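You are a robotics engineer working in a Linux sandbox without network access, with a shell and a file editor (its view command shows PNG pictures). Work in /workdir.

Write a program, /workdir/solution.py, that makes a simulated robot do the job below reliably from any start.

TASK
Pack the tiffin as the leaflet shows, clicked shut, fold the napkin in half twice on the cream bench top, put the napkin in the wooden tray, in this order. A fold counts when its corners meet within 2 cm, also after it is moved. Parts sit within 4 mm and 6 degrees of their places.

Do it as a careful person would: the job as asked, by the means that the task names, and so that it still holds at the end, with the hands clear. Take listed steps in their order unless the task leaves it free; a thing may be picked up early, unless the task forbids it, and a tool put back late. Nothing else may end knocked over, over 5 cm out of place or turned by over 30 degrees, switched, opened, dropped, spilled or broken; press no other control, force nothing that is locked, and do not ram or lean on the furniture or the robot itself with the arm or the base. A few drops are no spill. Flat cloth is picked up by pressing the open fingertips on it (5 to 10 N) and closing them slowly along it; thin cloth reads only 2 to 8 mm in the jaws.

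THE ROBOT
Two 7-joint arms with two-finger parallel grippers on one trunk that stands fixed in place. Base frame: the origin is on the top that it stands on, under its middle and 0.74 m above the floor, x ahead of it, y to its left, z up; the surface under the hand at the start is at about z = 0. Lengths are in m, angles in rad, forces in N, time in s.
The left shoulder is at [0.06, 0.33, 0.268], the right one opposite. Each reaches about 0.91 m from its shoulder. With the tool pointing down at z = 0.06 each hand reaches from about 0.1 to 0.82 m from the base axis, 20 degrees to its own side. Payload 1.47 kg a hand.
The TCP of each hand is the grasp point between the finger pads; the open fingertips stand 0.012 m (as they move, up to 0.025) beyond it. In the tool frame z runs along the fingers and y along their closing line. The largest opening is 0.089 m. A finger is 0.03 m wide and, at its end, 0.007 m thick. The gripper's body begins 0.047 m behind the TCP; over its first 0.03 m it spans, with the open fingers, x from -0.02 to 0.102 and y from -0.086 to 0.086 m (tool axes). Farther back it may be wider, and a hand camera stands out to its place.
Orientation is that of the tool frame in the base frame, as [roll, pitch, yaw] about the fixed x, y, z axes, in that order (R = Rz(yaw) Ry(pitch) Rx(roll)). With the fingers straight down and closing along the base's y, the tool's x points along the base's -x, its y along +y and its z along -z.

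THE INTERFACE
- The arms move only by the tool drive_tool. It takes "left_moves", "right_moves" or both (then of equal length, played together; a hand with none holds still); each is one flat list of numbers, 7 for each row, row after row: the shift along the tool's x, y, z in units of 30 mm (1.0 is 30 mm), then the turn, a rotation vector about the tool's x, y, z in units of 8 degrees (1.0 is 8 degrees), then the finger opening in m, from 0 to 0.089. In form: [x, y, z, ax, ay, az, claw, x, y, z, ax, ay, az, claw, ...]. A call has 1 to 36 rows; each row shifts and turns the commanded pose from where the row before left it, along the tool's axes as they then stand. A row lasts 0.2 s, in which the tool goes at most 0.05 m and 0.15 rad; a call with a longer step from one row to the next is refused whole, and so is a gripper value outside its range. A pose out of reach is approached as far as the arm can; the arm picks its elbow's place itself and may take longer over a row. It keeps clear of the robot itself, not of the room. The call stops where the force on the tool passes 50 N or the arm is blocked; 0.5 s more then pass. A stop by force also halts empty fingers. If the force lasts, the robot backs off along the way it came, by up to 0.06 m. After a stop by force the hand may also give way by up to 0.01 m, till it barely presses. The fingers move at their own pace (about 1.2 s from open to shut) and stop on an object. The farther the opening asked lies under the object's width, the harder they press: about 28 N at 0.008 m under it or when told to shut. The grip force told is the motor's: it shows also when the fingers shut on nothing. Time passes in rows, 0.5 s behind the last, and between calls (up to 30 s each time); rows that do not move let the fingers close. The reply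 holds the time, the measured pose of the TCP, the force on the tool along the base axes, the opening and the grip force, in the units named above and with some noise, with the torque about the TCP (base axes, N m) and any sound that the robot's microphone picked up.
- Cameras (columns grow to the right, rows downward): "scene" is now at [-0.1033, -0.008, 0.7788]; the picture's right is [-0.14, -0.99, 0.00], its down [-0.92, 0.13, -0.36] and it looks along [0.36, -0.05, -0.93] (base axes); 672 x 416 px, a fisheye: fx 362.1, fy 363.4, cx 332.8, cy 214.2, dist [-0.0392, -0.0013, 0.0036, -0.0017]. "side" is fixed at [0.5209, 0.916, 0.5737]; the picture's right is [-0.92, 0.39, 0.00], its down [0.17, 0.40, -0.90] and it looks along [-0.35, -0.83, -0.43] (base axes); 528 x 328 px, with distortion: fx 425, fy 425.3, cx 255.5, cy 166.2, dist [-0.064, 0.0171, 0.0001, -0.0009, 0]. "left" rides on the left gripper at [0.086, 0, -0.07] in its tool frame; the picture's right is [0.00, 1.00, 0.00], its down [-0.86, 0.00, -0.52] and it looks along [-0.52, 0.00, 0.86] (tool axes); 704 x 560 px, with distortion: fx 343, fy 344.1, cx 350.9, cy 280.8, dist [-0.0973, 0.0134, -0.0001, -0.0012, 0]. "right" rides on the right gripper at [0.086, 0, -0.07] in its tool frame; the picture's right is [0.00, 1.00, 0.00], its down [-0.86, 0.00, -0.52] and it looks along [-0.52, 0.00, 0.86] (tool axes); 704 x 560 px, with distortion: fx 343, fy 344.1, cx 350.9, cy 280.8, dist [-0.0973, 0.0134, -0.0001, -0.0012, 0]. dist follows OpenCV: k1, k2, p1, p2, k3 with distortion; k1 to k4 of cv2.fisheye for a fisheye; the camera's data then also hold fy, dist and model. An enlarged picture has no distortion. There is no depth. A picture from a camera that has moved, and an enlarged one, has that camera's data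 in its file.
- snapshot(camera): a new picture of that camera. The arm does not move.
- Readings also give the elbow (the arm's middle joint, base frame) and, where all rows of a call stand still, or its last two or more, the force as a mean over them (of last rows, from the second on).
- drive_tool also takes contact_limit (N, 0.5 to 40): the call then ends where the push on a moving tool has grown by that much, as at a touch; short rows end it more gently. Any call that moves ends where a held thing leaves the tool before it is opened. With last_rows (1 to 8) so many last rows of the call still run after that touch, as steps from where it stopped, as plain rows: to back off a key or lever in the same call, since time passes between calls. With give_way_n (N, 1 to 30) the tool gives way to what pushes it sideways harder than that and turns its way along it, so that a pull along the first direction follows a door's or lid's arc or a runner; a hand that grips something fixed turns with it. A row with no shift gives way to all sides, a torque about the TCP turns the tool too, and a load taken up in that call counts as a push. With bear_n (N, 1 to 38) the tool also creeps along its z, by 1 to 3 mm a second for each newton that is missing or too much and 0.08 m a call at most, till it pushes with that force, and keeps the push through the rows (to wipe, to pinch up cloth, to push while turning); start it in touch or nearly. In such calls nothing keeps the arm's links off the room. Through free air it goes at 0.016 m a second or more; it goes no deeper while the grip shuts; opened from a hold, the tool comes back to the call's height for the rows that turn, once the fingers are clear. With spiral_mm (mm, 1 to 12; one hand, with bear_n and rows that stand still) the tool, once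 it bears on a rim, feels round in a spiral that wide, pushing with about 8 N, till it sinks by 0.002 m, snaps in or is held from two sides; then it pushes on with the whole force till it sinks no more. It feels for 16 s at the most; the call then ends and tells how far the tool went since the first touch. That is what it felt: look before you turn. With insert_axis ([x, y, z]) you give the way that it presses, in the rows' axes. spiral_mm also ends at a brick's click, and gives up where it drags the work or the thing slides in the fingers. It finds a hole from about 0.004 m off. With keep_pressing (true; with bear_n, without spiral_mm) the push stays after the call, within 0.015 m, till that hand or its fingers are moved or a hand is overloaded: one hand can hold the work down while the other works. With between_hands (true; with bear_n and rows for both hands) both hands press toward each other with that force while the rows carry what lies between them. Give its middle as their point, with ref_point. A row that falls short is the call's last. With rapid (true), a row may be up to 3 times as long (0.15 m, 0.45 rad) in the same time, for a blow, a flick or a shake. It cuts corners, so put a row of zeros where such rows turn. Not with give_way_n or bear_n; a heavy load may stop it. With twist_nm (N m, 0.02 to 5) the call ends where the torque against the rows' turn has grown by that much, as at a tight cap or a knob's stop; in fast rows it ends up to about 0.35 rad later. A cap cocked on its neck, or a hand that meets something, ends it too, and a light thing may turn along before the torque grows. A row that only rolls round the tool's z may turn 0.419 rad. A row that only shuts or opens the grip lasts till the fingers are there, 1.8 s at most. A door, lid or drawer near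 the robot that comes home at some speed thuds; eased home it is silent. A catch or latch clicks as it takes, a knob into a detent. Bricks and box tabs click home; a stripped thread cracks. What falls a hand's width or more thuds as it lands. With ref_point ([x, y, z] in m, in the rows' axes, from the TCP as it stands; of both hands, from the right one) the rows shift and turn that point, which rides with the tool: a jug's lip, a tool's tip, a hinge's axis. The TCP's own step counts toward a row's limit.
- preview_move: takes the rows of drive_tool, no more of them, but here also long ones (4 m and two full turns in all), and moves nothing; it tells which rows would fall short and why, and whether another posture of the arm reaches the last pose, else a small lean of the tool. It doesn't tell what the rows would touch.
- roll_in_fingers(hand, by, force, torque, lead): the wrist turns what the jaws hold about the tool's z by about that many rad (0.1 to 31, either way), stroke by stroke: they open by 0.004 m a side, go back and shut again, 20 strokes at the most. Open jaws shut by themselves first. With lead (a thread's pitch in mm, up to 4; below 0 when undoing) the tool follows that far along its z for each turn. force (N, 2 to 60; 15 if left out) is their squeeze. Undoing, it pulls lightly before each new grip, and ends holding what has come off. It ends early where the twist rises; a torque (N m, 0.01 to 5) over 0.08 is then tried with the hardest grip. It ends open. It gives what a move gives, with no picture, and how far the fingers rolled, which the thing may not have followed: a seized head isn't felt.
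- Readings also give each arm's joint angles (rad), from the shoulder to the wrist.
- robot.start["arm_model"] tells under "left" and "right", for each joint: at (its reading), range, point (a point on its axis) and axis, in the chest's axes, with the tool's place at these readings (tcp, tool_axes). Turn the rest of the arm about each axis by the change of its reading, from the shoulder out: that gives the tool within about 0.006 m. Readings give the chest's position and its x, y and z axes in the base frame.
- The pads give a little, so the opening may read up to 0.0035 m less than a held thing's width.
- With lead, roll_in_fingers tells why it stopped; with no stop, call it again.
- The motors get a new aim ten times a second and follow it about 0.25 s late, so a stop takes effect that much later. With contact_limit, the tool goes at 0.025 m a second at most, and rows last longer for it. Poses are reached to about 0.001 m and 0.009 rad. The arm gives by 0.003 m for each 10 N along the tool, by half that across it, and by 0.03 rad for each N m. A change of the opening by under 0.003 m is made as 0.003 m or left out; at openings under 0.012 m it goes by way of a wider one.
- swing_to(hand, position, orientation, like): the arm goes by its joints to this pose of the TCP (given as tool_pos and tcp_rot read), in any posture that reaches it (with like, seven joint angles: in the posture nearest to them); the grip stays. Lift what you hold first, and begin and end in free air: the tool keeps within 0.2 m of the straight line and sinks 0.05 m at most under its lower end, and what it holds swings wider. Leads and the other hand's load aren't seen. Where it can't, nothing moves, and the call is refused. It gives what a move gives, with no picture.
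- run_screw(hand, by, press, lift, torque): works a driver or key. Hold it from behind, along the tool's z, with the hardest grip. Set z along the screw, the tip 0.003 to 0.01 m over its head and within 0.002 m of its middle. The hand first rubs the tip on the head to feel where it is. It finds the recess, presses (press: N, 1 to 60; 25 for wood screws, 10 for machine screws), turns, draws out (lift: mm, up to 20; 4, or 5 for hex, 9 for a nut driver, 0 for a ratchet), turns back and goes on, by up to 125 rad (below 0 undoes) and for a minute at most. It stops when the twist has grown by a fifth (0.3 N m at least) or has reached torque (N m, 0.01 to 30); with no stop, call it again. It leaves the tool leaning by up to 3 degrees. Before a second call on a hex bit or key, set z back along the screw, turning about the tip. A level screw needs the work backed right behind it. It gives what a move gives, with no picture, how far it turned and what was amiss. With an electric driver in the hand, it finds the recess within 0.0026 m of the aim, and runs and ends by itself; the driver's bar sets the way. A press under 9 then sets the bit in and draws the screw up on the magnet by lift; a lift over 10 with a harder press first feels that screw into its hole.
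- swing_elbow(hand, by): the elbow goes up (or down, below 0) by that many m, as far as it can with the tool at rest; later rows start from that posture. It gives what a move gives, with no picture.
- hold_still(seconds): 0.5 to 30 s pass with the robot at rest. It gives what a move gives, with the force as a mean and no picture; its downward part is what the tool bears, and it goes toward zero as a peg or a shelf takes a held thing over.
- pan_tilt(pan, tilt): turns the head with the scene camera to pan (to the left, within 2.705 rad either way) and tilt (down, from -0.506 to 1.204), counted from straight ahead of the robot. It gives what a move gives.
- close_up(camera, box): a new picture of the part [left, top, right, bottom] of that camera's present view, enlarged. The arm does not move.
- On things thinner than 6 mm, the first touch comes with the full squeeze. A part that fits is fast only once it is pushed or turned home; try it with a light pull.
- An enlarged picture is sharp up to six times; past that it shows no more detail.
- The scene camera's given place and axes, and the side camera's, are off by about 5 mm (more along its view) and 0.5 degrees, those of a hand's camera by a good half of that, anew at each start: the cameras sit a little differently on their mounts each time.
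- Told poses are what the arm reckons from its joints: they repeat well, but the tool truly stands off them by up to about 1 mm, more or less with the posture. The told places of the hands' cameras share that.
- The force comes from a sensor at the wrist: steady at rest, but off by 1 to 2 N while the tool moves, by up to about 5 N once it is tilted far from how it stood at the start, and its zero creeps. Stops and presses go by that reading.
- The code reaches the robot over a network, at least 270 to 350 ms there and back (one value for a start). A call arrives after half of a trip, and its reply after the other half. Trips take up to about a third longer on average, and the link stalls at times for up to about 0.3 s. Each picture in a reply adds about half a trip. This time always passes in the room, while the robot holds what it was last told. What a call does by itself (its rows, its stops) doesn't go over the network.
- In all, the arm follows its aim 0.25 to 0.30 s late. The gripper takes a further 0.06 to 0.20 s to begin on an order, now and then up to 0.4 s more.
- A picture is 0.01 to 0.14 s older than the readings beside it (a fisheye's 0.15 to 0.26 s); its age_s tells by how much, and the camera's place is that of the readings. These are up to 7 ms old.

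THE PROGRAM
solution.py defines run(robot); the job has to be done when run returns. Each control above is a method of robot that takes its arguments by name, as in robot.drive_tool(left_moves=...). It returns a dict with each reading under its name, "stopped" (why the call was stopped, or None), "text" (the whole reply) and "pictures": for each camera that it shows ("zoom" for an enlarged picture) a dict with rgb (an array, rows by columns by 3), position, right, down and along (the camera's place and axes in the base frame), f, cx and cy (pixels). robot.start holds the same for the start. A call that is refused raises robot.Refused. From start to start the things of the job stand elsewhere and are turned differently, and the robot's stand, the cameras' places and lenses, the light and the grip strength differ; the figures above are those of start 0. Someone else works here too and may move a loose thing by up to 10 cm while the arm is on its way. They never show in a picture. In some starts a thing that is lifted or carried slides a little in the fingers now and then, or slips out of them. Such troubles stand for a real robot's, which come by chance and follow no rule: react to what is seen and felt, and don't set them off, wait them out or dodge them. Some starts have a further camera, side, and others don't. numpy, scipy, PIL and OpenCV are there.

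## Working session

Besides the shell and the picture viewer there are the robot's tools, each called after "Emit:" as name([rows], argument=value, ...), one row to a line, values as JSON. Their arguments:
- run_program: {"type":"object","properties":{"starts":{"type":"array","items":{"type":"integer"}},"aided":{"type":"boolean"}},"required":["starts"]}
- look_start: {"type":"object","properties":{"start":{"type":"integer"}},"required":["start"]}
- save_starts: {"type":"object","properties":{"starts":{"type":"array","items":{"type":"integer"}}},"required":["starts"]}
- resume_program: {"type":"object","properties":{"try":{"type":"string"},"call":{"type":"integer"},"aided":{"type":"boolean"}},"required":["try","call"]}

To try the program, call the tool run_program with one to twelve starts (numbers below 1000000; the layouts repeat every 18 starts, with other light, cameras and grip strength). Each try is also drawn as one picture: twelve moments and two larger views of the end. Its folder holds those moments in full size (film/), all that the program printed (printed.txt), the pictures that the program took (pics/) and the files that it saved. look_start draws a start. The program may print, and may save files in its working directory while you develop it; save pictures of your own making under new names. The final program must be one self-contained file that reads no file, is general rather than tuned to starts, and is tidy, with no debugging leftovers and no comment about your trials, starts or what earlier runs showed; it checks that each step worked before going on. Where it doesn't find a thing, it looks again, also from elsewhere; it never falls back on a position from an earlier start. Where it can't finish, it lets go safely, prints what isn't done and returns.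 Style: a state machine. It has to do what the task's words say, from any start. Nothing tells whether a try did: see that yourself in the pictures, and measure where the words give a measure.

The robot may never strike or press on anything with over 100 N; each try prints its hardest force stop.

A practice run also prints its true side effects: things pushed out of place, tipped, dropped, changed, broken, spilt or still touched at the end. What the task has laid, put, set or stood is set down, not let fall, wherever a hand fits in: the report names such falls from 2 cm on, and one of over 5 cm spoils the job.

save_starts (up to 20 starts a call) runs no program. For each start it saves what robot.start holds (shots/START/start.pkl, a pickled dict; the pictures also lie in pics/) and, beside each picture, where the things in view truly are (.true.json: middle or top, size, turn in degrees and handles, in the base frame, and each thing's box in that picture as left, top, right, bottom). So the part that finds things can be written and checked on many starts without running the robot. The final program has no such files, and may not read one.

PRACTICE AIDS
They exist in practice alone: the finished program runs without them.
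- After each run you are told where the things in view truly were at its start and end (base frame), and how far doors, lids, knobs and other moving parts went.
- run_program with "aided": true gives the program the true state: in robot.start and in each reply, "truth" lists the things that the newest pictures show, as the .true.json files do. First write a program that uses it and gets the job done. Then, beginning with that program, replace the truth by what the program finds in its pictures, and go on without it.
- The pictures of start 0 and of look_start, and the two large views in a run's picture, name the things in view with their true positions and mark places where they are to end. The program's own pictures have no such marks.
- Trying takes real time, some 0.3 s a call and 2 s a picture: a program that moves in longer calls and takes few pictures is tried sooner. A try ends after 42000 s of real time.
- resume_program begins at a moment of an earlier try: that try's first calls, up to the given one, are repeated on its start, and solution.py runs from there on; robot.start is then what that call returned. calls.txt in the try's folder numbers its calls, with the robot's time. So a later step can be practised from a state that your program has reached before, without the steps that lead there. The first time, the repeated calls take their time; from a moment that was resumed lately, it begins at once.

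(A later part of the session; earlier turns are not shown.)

```bash
cd /workdir && wc -l src/*.py && cat src/70_job.py
```

```text
   143 src/10_base.py
   278 src/20_see.py
    69 src/25_shapes.py
   478 src/30_move.py
    60 src/35_eyes.py
    72 src/40_find.py
   190 src/42_things.py
   148 src/45_gingham.py
   237 src/50_scout.py
   416 src/55_pack.py
   502 src/60_napkin.py
   156 src/70_job.py
  2749 total


# ------------------------------------------------------- the state machine

class Job:
    """Each state is a method that is told how often it has failed, checks its work and gives the next state."""

    def __init__(self, robot):
        self.mover = Mover(robot)
        self.eyes = Eyes(self.mover)
        self.scout = Scout(self.mover, self.eyes)
        self.packer = Packer(self.mover, self.eyes, self.scout)
        self.folder = Folder(self.mover, self.eyes)
        self.waiting, self.cloth, self.spreads = list(PARTS), None, 0
        self.to_do = ['packing the tiffin', 'folding the napkin', 'putting the napkin in the tray']
        self.after_setback = {self.check_first_fold: self.first_fold, self.check_second_fold: self.first_fold,
                              self.second_fold: self.check_first_fold, self.stow: self.check_second_fold,
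                              self.check_tray: self.first_fold, self.make_room: self.pack}

    def survey(self, failures):
        self.scout.survey(failures)
        return self.uncover

    def uncover(self, failures):
        """Frees the carrier if the napkin lies on it."""
        for _ in range(5):
            self.scout.find_carrier_again(self.mover.left)
            self.cloth = KDTree(self.folder.inspect().cloth()[:, :2])
            if len(self.scout.covered(self.cloth)) < 3:
                return self.calibrate
            self.packer.move_carrier(self.cloth)
        raise Setback('the napkin stays on the carrier')

    def calibrate(self, failures):
        if failures:
            self.scout.find_carrier_again(self.mover.left)
        for arm, first in zip(self.mover.arms, (-120, -150)):
            self.scout.calibrate(arm, first + 35 * failures + np.array([0, 120, 240]))
        return self.find_parts

    def find_parts(self, failures):
        if SPOON.name not in self.scout.places:
            self.scout.find_spoon()
        self.scout.search(PARTS[-2::-1], turned=0.6 * failures)
        return self.pack

    def pack(self, failures):
        self.packer.pack(self.waiting[0], failures)
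        self.note('PACKED', self.waiting[0].name)
        self.waiting.pop(0)
        if self.waiting:
            return self.park if self.waiting == [SPOON] else self.pack
        self.to_do.pop(0)
        return self.first_fold

    def make_room(self, failures):
        """Moves the carrier, since the hands have found no way to bring the next part to it."""
        part = self.waiting[0]
        if part is SPOON:
            return self.park
        try:
            self.packer.move_carrier(self.cloth, place_of(self.scout.places[part.name]))
        finally:
            self.scout.forget(part)
        self.scout.find_carrier_again(self.mover.left)
        return self.pack

    def park(self, failures):
        """Moves the tiffin to the emptied board, which frees the bench top for the napkin."""
        if failures:
            self.scout.find_carrier_again(self.mover.left)
        self.packer.park()
        return self.pack

    def first_fold(self, failures):
        gingham = self.folder.inspect()
        pair = self.folder.flat_pair(gingham)
        if pair and failures < 2 and self.folder.first_fold(pair):
            return self.check_first_fold
        self.spreads += 1
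        if self.spreads > 14:
            raise Setback('the napkin does not come to lie flat')
        if self.spreads % 3 != 1 or not self.folder.draw_clear(gingham):
            self.folder.spread(gingham)
        return self.first_fold

    def check_first_fold(self, failures):
        self.folder.check_strip()
        return self.second_fold

    def second_fold(self, failures):
        if failures > 1:
            return self.first_fold
        self.folder.second_fold()
        return self.check_second_fold

    def check_second_fold(self, failures):
        self.folder.check_quarter(0)
        return self.stow

    def stow(self, failures):
        self.scout.find_tray(self.mover.right)
        tray = self.folder.face_tray()
        self.folder.check_quarter(0)
        self.folder.stow(tray, TIP_DEPTH + 0.003 * failures)
        return self.check_tray

    def check_tray(self, failures):
        tray = self.mover.room.tray
        for _ in range(3):
            x, y, _ = local(tray, self.folder.check_quarter(TRAY_FLOOR))
            extent = np.quantile(np.maximum(abs(x), abs(y)), 0.995)
            self.note('in tray', mm(extent))
            if extent < TRAY_HALF - TRAY_WALL - 0.008:
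                self.to_do.clear()
                return None
            self.folder.centre(tray)
        raise Setback('the napkin does not lie inside the tray')

    def recover(self, setback):
        """Sets down what the hands hold, opens them and draws them back."""
        with suppress(Setback):
            self.folder.let_down()
        for arm in self.mover.arms:
            with suppress(Setback):
                if len(arm.load) and not isinstance(setback, Slipped):
                    self.packer.put_back(arm)
            with suppress(Setback):
                if len(arm.load) or arm.pose[2, 3] < 0.2:
                    self.packer.let_go(arm)
                    self.packer.clear_off(arm)

    def run(self, state):
        failures, setbacks = {}, 0
        while state:
            self.note('STATE', state.__name__)
            try:
                following = state(failures.get(state, 0))
                state, failures = following, {**failures, state: 0}
            except Setback as setback:
                print(f'{state.__name__}: {setback}')
                self.note('SETBACK', state.__name__, setback)
                self.recover(setback)
                failures[state], setbacks = failures.get(state, 0) + 1, setbacks + 1
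                if failures[state] > 6 or setbacks > 40:
                    break
                state = self.make_room if isinstance(setback, Cramped) else self.after_setback.get(state, state)
        for arm in self.mover.arms:
            with suppress(Setback):
                self.mover.rest(arm)
        print('Not done: ' + ', '.join(self.to_do) if self.to_do else 'Done.')


def run(robot):
    job = Job(robot)
    job.run(job.survey)
```

```bash
cd /workdir && cat src/55_pack.py
```

```text
# ------------------------------------------------------ packing the tiffin

SPOON_LEAN = 9 * DEG
RELEASE = 0.005    # how much the fingers open to let go; there is little room for them inside a tin


def backed(frame, distance):
    return frame @ shift(-distance * Z)


def withdrawn(frame):
    """Straight up from this tool pose, or back along the fingers where they lie flatter."""
    return np.where(frame[..., 2:3, 2:3] < -0.9, raised(frame, 0.05), backed(frame, 0.05))


def downward(arm):
    """Straight down, in the tool's axes."""
    return (-arm.aim[2, :3]).tolist()


@dataclass
class Errand:
    """A part to be brought to one of some poses: straight to a place beside that pose, or else carried level."""
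    part: object
    hold: Hold
    goals: np.ndarray
    beside: np.ndarray = None
    height: float = None    # at which it is carried, if not over everything

    @property
    def level(self):
        return self.beside is None


class Packer:
    """Picks the parts up and seats them."""

    def __init__(self, mover, eyes, scout):
        self.mover, self.eyes, self.scout, self.room = mover, eyes, scout, mover.room
        self.held = self.origin = None
        self.tried, self.clicked, self.picks = {}, set(), []

    def overhead(self, frames, height=None):
        """The poses raised to this height, or else till they clear everything on the bench."""
        height = height or max(some[2] for tubes in self.room.tubes.values() for some in tubes) + 0.025
        return raised(frames, height - frames[..., 2, 3])

    def lifted(self, errand, place):
        return self.overhead(place, errand.height) if errand.level else raised(place, 0.05)

    def approach(self, errand, goals):
        """The part's last poses on the way to the goals."""
        if errand.level:
            return [self.overhead(goals, errand.height), goals]
        return [goals @ shift(errand.beside), goals @ shift(errand.beside * Z), goals]

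    def plan(self, errand, clearance=0.0):
        """The arm, the grasp and the posture to begin in, rather not as before; None if there is no way."""
        hold, place, ignore = errand.hold, self.scout.places[errand.part.name], [errand.part.name]
        picks, puts = place @ hold.grasps, errand.goals[:, None] @ hold.grasps
        opened = moved_balls(place @ shift(hold.entry) @ hold.grasps, hand_balls(hold.width + hold.slack))
        gaps = [self.room.gap(opened, ignore) * self.room.off_ground(opened),
                self.room.gap(moved_balls(puts, hand_balls(hold.width + RELEASE)), ignore)]
        merits = hold.merits + sum(np.where(gap > 0, np.minimum(gap, 0.012), -np.inf) for gap in gaps)
        merits = merits - 0.002 * abs(wrap(yaw_of(puts) - yaw_of(picks))) - 0.0005 * abs(yaw_of(picks))
        for pick in self.picks:
            merits -= 0.02 * np.exp(-apart(pick, picks) / 0.03 - norm(spin_of(inverse(pick) @ picks)))
        ranked = np.argsort(-merits, axis=None)[:np.isfinite(merits).sum()]
        for first in range(0, min(len(ranked), 1500), 300):
            goal, grasp = np.divmod(ranked[first:first + 300], len(picks))
            carried = [self.lifted(errand, place), *self.approach(errand, errand.goals[goal])]
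            way = [backed(picks[grasp], 0.08), picks[grasp], *(frames @ hold.grasps[grasp] for frames in carried),
                   withdrawn(puts[goal, grasp])]
            choice = self.mover.choose(way, hold.width + RELEASE, merits[goal, grasp], ignore, clearance)
            if choice:
                return choice[0], hold.grasps[grasp[choice[1]]], choice[2]
        return None

    def take(self, errand, plan=None):
        """Picks the part up in a way that suits the errand. Gives the arm."""
        mover, scout, part, width = self.mover, self.scout, errand.part, errand.hold.width
        plan = plan or self.plan(errand)
        if not plan:
            errand.hold.slack = 0.007
            plan = self.plan(errand)
        if not plan:
            raise Cramped(f'the hands find no way to move the {part.name}')
        arm, grasp, posture = plan
        self.picks.append(scout.places[part.name] @ grasp)
        self.note('plan', arm.name, round(yaw_of(scout.places[part.name] @ grasp) / DEG), np.round(posture, 1))
        mover.rest(mover.other(arm))
        mover.travel(arm, backed(scout.places[part.name] @ grasp, 0.08), posture)
        mover.grip(arm, width + errand.hold.slack)
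        mover.go(arm, backed(scout.confirm(arm, part) @ grasp, 0.04), step=0.02)
        place = scout.confirm(arm, part)
        entry = place @ shift(errand.hold.entry) @ grasp
        mover.go(arm, backed(entry, 0.04))
        mover.feel(arm, entry, 5, 0.004)
        if apart(arm.pose, entry) > 0.005:
            self.note('met', mm(place_of(inverse(entry) @ arm.pose)), np.round(arm.force, 1), mm(place_of(grasp))); self.eyes.look(arm.name)
            raise Setback(f'the fingers met something on the way to the {part.name}')
        if any(errand.hold.entry):
            mover.go(arm, shift(place_of(place @ grasp - entry)) @ arm.aim, step=0.002)
        mover.grip(arm, max(width - 0.009, 0))
        self.note('grip', arm.width, np.round(1000 * (place_of(arm.pose) - place_of(place @ grasp)), 1), np.round(arm.force, 1))
        if not max(width - 0.004, 0.001) < arm.width < width + 0.003:
            raise Setback(f'the fingers did not get the {part.name}')
        self.grasp(arm, part, place)
        self.origin = part, place
        scout.forget(part)
        mover.lift(arm, 0.02 if errand.level else 0.05, step=0.008)
        return arm

    def grasp(self, arm, part, frame):
        self.held = inverse(arm.pose) @ frame
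        arm.load = moved_balls(self.held, part.balls)

    def measure_held(self, arm, part):
        """Sees how the part sits in the fingers now."""
        frame = arm.pose @ self.held
        view = self.scout.picture_of(arm, part, frame)
        guesses = [Sighting(part.shape, raised(frame, -slid), part.loose, held=True)
                   for slid in ((0, 0.003, 0.006) if part.nests else (0,))]
        sighting, merit = best_fit([view], guesses, 0.004, lambda guess: -5 * apart(guess.pose, frame), 0.001)
        self.note('held', np.round(1000 * (place_of(sighting.pose) - place_of(frame)), 1), np.round(spin_of(sighting.pose @ inverse(frame)) / DEG, 1), round(float(merit), 2))
        if merit > 0.3:
            self.grasp(arm, part, sighting.pose)

    def skim(self, arm, goal, least=None):
        """Carries the part straight to the tool's goal, and no higher than the things on the bench call for."""
        loose = [self.room.tubes[part.name][0][2] for part in PARTS[:8] if part.name in self.scout.places]
        least = least or max(loose, default=0.025) + 0.01
        ends = np.array([arm.aim, goal]) @ self.held
        way = np.array(in_pieces([self.overhead(ends, least) @ inverse(self.held)], 0.02, 0.12)[0])
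        rises, balls = np.arange(0, 0.2, 0.01), np.vstack([hand_balls(arm.width), arm.load])
        needed = ((self.room.gap(moved_balls(raised(way[:, None], rises), balls)) < 0.012) * (rises + 0.01)).max(1)
        needed[-1] = ends[1, 2, 3] - least
        steps = np.arange(len(way))
        heights = (needed - 0.03 * np.maximum(abs(steps[:, None] - steps) - 1, 0)).max(1)
        self.note('skim', mm(least), mm(heights))
        self.mover.go(arm, *raised(way, heights), goal, step=0.025)

    def carry(self, arm, errand, low=False):
        """Brings the held part over the best goal that the arm can follow down. Gives its number."""
        mover, width = self.mover, arm.width + RELEASE
        way = [frames @ inverse(self.held) for frames in self.approach(errand, errand.goals)]
        start = self.lifted(errand, arm.aim @ self.held) @ inverse(self.held) if errand.level else arm.aim
        laden = errand.level or mover.plan(arm, [start, way[0]], width, posture=arm.joints)[0] > 0
        load, arm.load = arm.load, arm.load[:0]
        gaps = mover.plan(arm, [start] + way, width, posture=arm.joints)[0] * laden
        arm.load = load
        merits = np.minimum(gaps, 0.012) - 0.002 * abs(wrap(yaw_of(way[0]) - yaw_of(arm.aim)))
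        best = best_of(gaps, merits, f'the arm cannot bring the {errand.part.name} there')
        self.note('carry', errand.level, mm(gaps.max()))
        if errand.level:
            self.skim(arm, raised(way[-1][best], 0.025) if low else way[0][best], errand.height)
        else:
            mover.go(arm, way[0][best], step=0.025)
        return best

    def let_go(self, arm):
        self.mover.grip(arm, min(max(arm.width + RELEASE, 0.012), OPEN))
        arm.load, self.held = arm.load[:0], None
        self.mover.go(arm, withdrawn(arm.aim), step=0.012)

    def put_back(self, arm):
        """Sets the held part down where it was taken, or else on what lies below it."""
        part, place = self.origin
        way = self.overhead(arm.aim @ self.held), self.overhead(place), raised(place, 0.05)
        try:
            self.mover.go(arm, *(frame @ inverse(self.held) for frame in way), step=0.018)
            self.scout.record(part, place)
        finally:
            self.mover.feel(arm, raised(arm.aim, -(arm.aim @ self.held)[2, 3] - 0.005), 4, 0.005)

    def set_down(self, errand, plan=None):
        """Moves the part to one of the errand's goals on the board. Gives that pose."""
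        arm = self.take(errand, plan)
        goal = errand.goals[self.carry(arm, errand, low=True)]
        self.measure_held(arm, errand.part)
        self.mover.go(arm, raised(goal, 0.015) @ inverse(self.held), step=0.015)
        self.mover.feel(arm, raised(goal, -0.004) @ inverse(self.held), 3)
        self.note('down', mm(place_of(arm.pose @ self.held) - place_of(goal)))
        self.let_go(arm)
        return goal

    def on_board(self, yaws):
        x, y, yaw = choices((0.05, 0.1, 0), (-0.05, 0.03), yaws)
        return self.room.board @ upright(vector(x, y, BOARD_TOP), yaw)

    def stand_handle(self):
        """Lays the handle on the board; from there, sets it down so steeply that it tips onto its bar."""
        errands = [Errand(HANDLE, HANDLE.by_end(), self.on_board(yaws) @ LYING)
                   for yaws in (np.array([90, 60, 120]) * DEG, ROUND)]
        if self.room.on_ground(place_of(self.scout.places['handle']))[2]:
            steep = self.on_board(ROUND[::2]) @ shift(0.004 * Z) @ turn(X, 25 * DEG)
            errands.insert(0, Errand(HANDLE, HANDLE.by_legs(), steep, vector(0, 0.02, 0.04)))
        for errand in errands:
            plan = self.plan(errand)
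            if plan:
                break
        self.scout.search([HANDLE], place_of(self.set_down(errand, plan)))

    def seats(self, part):
        middle = part.seat.copy()
        if part.base in self.scout.seated:
            middle[:2] = self.scout.seated[part.base][:2, 3]
        return upright(middle, part.symmetry)

    def errand(self, part):
        hold = replace(part.hold(), slack=0.008) if part.name in self.tried else part.hold()
        return Errand(part, hold, self.scout.carrier @ self.seats(part), part.beside)

    def line_up(self, arm, part):
        """Brings the held part over its seat, as both are seen now. Gives the seat."""
        mover, scout = self.mover, self.scout
        for _ in range(3):
            errand = self.errand(part)
            seat = self.tried[part.name] = self.seats(part)[self.carry(arm, errand)]
            if errand.level:
                mover.go(arm, arm.aim @ shift(-0.04 * X))
            if scout.check_carrier(arm):
                scout.sight_slot(arm) if part is SPOON else self.measure_held(arm, part)
                way = self.approach(errand, scout.carrier @ seat)[:-1]
                mover.go(arm, *[frame @ inverse(self.held) for frame in way], step=0.015)
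                return seat
            mover.lift(arm, 0.1)
            scout.seek_carrier([self.eyes.look(arm.name)], *(place_of(scout.carrier) + side for side in (-0.2, 0.2)))
        raise Setback('the carrier is not to be seen')

    def sight_base(self, arm, part, goal):
        """The part's goal, set right by a close look at what it goes on."""
        base = NAMED[part.base]
        guess = raised(goal, base.seat[2] - part.seat[2])
        self.mover.go(arm, raised(goal, 0.035 if part.is_lid else 0.06) @ inverse(self.held), step=0.015)
        frame = self.scout.match(base, [self.scout.picture_of(arm, base, guess)], [guess], 0.006)
        self.measure_held(arm, part)
        self.note('confirm', base, frame, self.scout.last, None if frame is None else np.round(1000 * (place_of(frame) - place_of(goal)), 1))
        return goal if frame is None else shift((place_of(frame) - place_of(goal))[:2]) @ goal

    def lower(self, arm, part, goal, searching):
        """Lowers the tool to the goal, and may feel round for the fit on a rim. Tells whether it got there."""
        mover, over = self.mover, 0.014
        off = lambda: np.round(1000 * (place_of(arm.pose) - place_of(goal)), 1)
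        if not mover.feel(arm, raised(goal, over), 6, 0.005):
            self.note('hover', off())
            mover.line_up(arm, goal)
            mover.feel(arm, raised(arm.aim, -over - 0.004), 4)
        self.note('touch', off(), np.round(arm.force, 1), mover.heard)
        if arm.pose[2, 3] > goal[2, 3] + over + 0.005:
            raise Setback(f'the {part.name} met something on its way down')
        for search in ({}, {'spiral_mm': 3}, {'spiral_mm': 6}) if searching else ({},):
            if arm.pose[2, 3] > goal[2, 3] + 0.0025:
                mover.rows({arm: [(arm.aim, arm.opening)] * 5}, bear_n=5, insert_axis=downward(arm), **search)
                self.note('borne', search, off(), np.round(arm.force, 1), mover.heard)
        if arm.pose[2, 3] > goal[2, 3] + (0.004 if searching else 0.0025):
            return False
        if part.is_lid and norm(place_of(arm.pose - goal)[:2]) > 0.0015:
            mover.go(arm, raised(goal, 0.002), step=0.001)
            self.note('centred', off())
        return True

    def thread(self, arm, seat):
        """Slides one corner of the leaning spoon into the slot, and the rest after it."""
        mover, lean = self.mover, np.sign((seat @ inverse(self.held))[:3, 2] @ seat[:3, 1]) * SPOON_LEAN

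        def tool(across, along, height, share=1.0):
            offset = vector(across, along * np.sign(lean), height)
            return seat @ shift(offset) @ turn(X, share * lean) @ inverse(self.held)

        mouth = SLOT_TOP - SPOON.seat[2]
        off = lambda: (np.round(1000 * place_of(inverse(seat) @ arm.pose @ self.held), 1), np.round(arm.force, 1))
        for reach, span in ((0.002, 0.0025), (0.0035, 0.0025), (0.002, 0.006), (0.005, 0.004)):
            mover.go(arm, tool(-reach, span, mouth + 0.013), step=0.01)
            mover.line_up(arm, arm.aim)
            push = max(1.0, float(arm.force[2]) + 3)
            mover.feel(arm, shift(-0.017 * Z) @ arm.aim, 2.5, 0.0015)
            self.note('touch', *off(), round(np.arccos(-arm.pose[2, 2]) / DEG), push)
            start, first = arm.aim, tool(-reach, span, 0)
            sweep = [(-reach, span)] * 7 + [(across, span) for across in np.linspace(-reach, reach + 0.0015, 11)]
            sweep += [(reach + 0.0005, along) for along in np.linspace(span, 0.0005 - span, 8)]
            mover.rows({arm: [(shift(place_of(tool(*point, 0) - first)) @ start, arm.opening) for point in sweep]},
                       bear_n=push, insert_axis=downward(arm))
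            self.note('swept', *off())
            tip = place_of(inverse(seat) @ arm.aim @ self.held)
            mover.go(arm, tool(tip[0], 0, tip[2], 0), step=0.002)
            self.note('upright', *off())
            bottom = shift(-(tip[2] + 0.002) * Z) @ arm.aim
            mover.feel(arm, bottom, 6, 0.003)
            self.note('in', *off())
            if 0.007 < apart(arm.pose, bottom) < mouth - 0.005:
                mover.feel(arm, bottom, 15, 0.002)
                self.note('in', *off())
            if (inverse(seat) @ arm.pose @ self.held)[2, 3] < 0.016:
                return True
            mover.lift(arm, 0.02, step=0.005)
        raise Setback('the spoon does not go into its slot')

    def touch_top(self, arm, lid, frame):
        """Sets the lowest edge of the fingertips on the middle of the lid."""
        self.mover.grip(arm, 0.014)
        edge = shift(np.clip(arm.aim[2, 0] / 10, -0.006, 0.006) * X)
        top = by_tips(shift(apply(frame, lid.height * Z)) @ turn_of(arm.aim) @ edge, 0.014)
        self.mover.go(arm, raised(top, 0.008), step=0.015)
        self.mover.line_up(arm, top)
        self.mover.feel(arm, raised(arm.aim, -0.013), 3)
        self.note('top', np.round(1000 * (place_of(arm.pose) - place_of(top)), 1))

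    def clear_off(self, arm):
        """Raises the empty hand, whose fingertips may have borne on something."""
        with suppress(Slipped):
            self.mover.lift(arm, 0.01, step=0.005)
        self.mover.lift(arm, max(self.overhead(arm.aim)[2, 3] - arm.aim[2, 3], 0.005))

    def centre_pickle(self, arm, lid):
        """Slides the pickle pot, which stands loose, to the middle by the fingertips on its lid."""
        for _ in range(3):
            frame, step = self.scout.pickle_astray(arm)
            self.note('astray', np.round(1000 * step, 1))
            if norm(step) < 0.0016:
                return
            self.touch_top(arm, lid, frame)
            slide = [(shift(share * step) @ arm.aim, arm.opening) for share in (0, 0, 0, 0, 0.25, 0.5, 0.75, 1, 1, 1)]
            self.mover.rows({arm: slide}, bear_n=4, insert_axis=downward(arm))
            self.clear_off(arm)

    def pack(self, part, failures):
        """Takes the part to its seat, and sees that it sits there."""
        mover, scout = self.mover, self.scout
        if part.name in self.tried and (part.name not in scout.places or part.name in self.clicked):
            scout.forget(part)
            scout.find_carrier_again(mover.left)
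            if scout.check_seat(mover.left, part, self.tried[part.name], part.name in self.clicked or not part.clicks):
                return
            if part.name in self.clicked:
                raise Setback(f'the {part.name} clicked, but is not seen in its place')
        if part.name not in scout.places:
            scout.find_spoon() if part is SPOON else scout.search([part])
        for _ in range(4):
            if part is HANDLE and scout.places[part.name][2, 2] < 0.9:
                self.stand_handle()
        arm = self.take(self.errand(part))
        seat = self.line_up(arm, part)
        goal = self.sight_base(arm, part, scout.carrier @ seat) if part.base else scout.carrier @ seat
        if part is SPOON:
            home = self.thread(arm, goal)
        else:
            searching = failures > 1 if part.nests else part.name != 'pickle pot'
            home = self.lower(arm, part, goal @ inverse(self.held), searching)
        if part is HANDLE:
            home = mover.push(arm)
        goal = arm.pose @ self.held
        self.let_go(arm)
        if home and part.is_lid:
            self.touch_top(arm, part, goal)
            home = mover.push(arm)
        if home and part.clicks:
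            self.clicked.add(part.name)
        self.clear_off(arm)
        if home and part.name == 'pickle lid':
            self.centre_pickle(arm, part)
        if not scout.check_seat(arm, part, seat, home):
            raise Setback(f'the {part.name} does not sit in its place')

    def move_carrier(self, cloth, *others):
        """Slides the carrier by a post till it is clear of the cloth, the left shoulder and the other points."""
        mover, start = self.mover, self.scout.carrier
        x, y, yaw = choices(np.arange(0.22, 0.4, 0.01), np.arange(-0.1, 0.1, 0.01), np.arange(-90, 91, 15) * DEG)
        sites = upright(vector(x, start[1, 3] + y), yaw_of(start) + yaw)
        points, passed = apply(sites, FOOTPRINT), apply(blend(start, sites, 0.5), FOOTPRINT)
        room = np.min([self.room.free_top(points, ['carrier']), self.room.free_top(passed, ['carrier']) + 0.006,
                       cloth.query(points[..., :2])[0] - 0.006], axis=(0, 2))
        merits = 5 * np.minimum(room, 0.016) + 20 * np.minimum(room, 0.008) - apart(sites, start) - 0.04 * abs(yaw)
        for point, enough in (mover.left.shoulder, 0.21), *product(others, [0.11]):
            merits += 2 * np.minimum(norm((points - point)[..., :2]).min(1), enough)
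        site, post, side = choices(np.argsort(-merits)[:20], (0, 1), np.array([90, -90, 60, -60, 120, -120]) * DEG)
        grasps = by_tips(shift(POSTS[post] + (POST_SHOULDER - 0.016) * Z) @ pointing(side), 2 * POST_RADIUS)
        way = [raised(start @ grasps, 0.07), start @ grasps, sites[site] @ grasps, raised(sites[site] @ grasps, 0.07)]
        choice = mover.choose(way, 0.04, merits[site] + 0.02 * abs(np.sin(side)), ['carrier'])
        if not choice:
            raise Setback('the hands find no way to move the carrier')
        arm, best, posture = choice
        above, pick, put, _ = (frames[best] for frames in way)
        self.note('draw', arm.name, mm(place_of(sites[site[best]] - start)), round(yaw[site[best]] / DEG), mm(room[site[best]]))
        mover.rest(mover.other(arm))
        mover.travel(arm, above, posture)
        mover.grip(arm, 0.04)
        if not self.scout.check_carrier(arm) or mover.feel(arm, pick, 5, 0.005):
            raise Setback('the carrier is no longer where it was')
        mover.grip(arm, 0)
        self.note('grip', arm.width)
        if arm.width > POST_RADIUS:
            mover.go(arm, raised(pick, 0.002), raised(put, 0.002), put, step=0.008)
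            self.scout.record_carrier(sites[site[best]])
        mover.grip(arm, 0.03)
        mover.lift(arm, 0.07)

    def park(self):
        """Carries the tiffin to the board, turned so that a hand can put the spoon in."""
        scout, start, seat = self.scout, self.scout.carrier, self.scout.seated['handle']
        x, y, yaw = choices((0.07, 0.02), (0.04, -0.01), ROUND)
        sites = self.room.board @ upright(vector(x, y, BOARD_TOP), yaw)
        turns = [abs(wrap(yaw_of(sites) - yaw)) for yaw in (yaw_of(scout.places['spoon']) + np.pi, yaw_of(start))]
        for site in sites[np.argsort(turns[0] + 0.3 * turns[1] - 15 * (x + y))]:
            scout.record_carrier(site)
            suits = self.plan(self.errand(SPOON), 0.001)
            scout.record_carrier(start)
            scout.record(TIFFIN, start @ seat)
            errand = Errand(TIFFIN, TIFFIN.hold(), site[None] @ seat, height=POST_SHOULDER + 0.03)
            plan = suits and self.plan(errand)
            if plan:
                self.note('site', mm(place_of(site)), round(yaw_of(site) / DEG))
                return scout.record_carrier(self.set_down(errand, plan) @ inverse(seat))
        raise Setback('the hands find no way to move the tiffin')
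```

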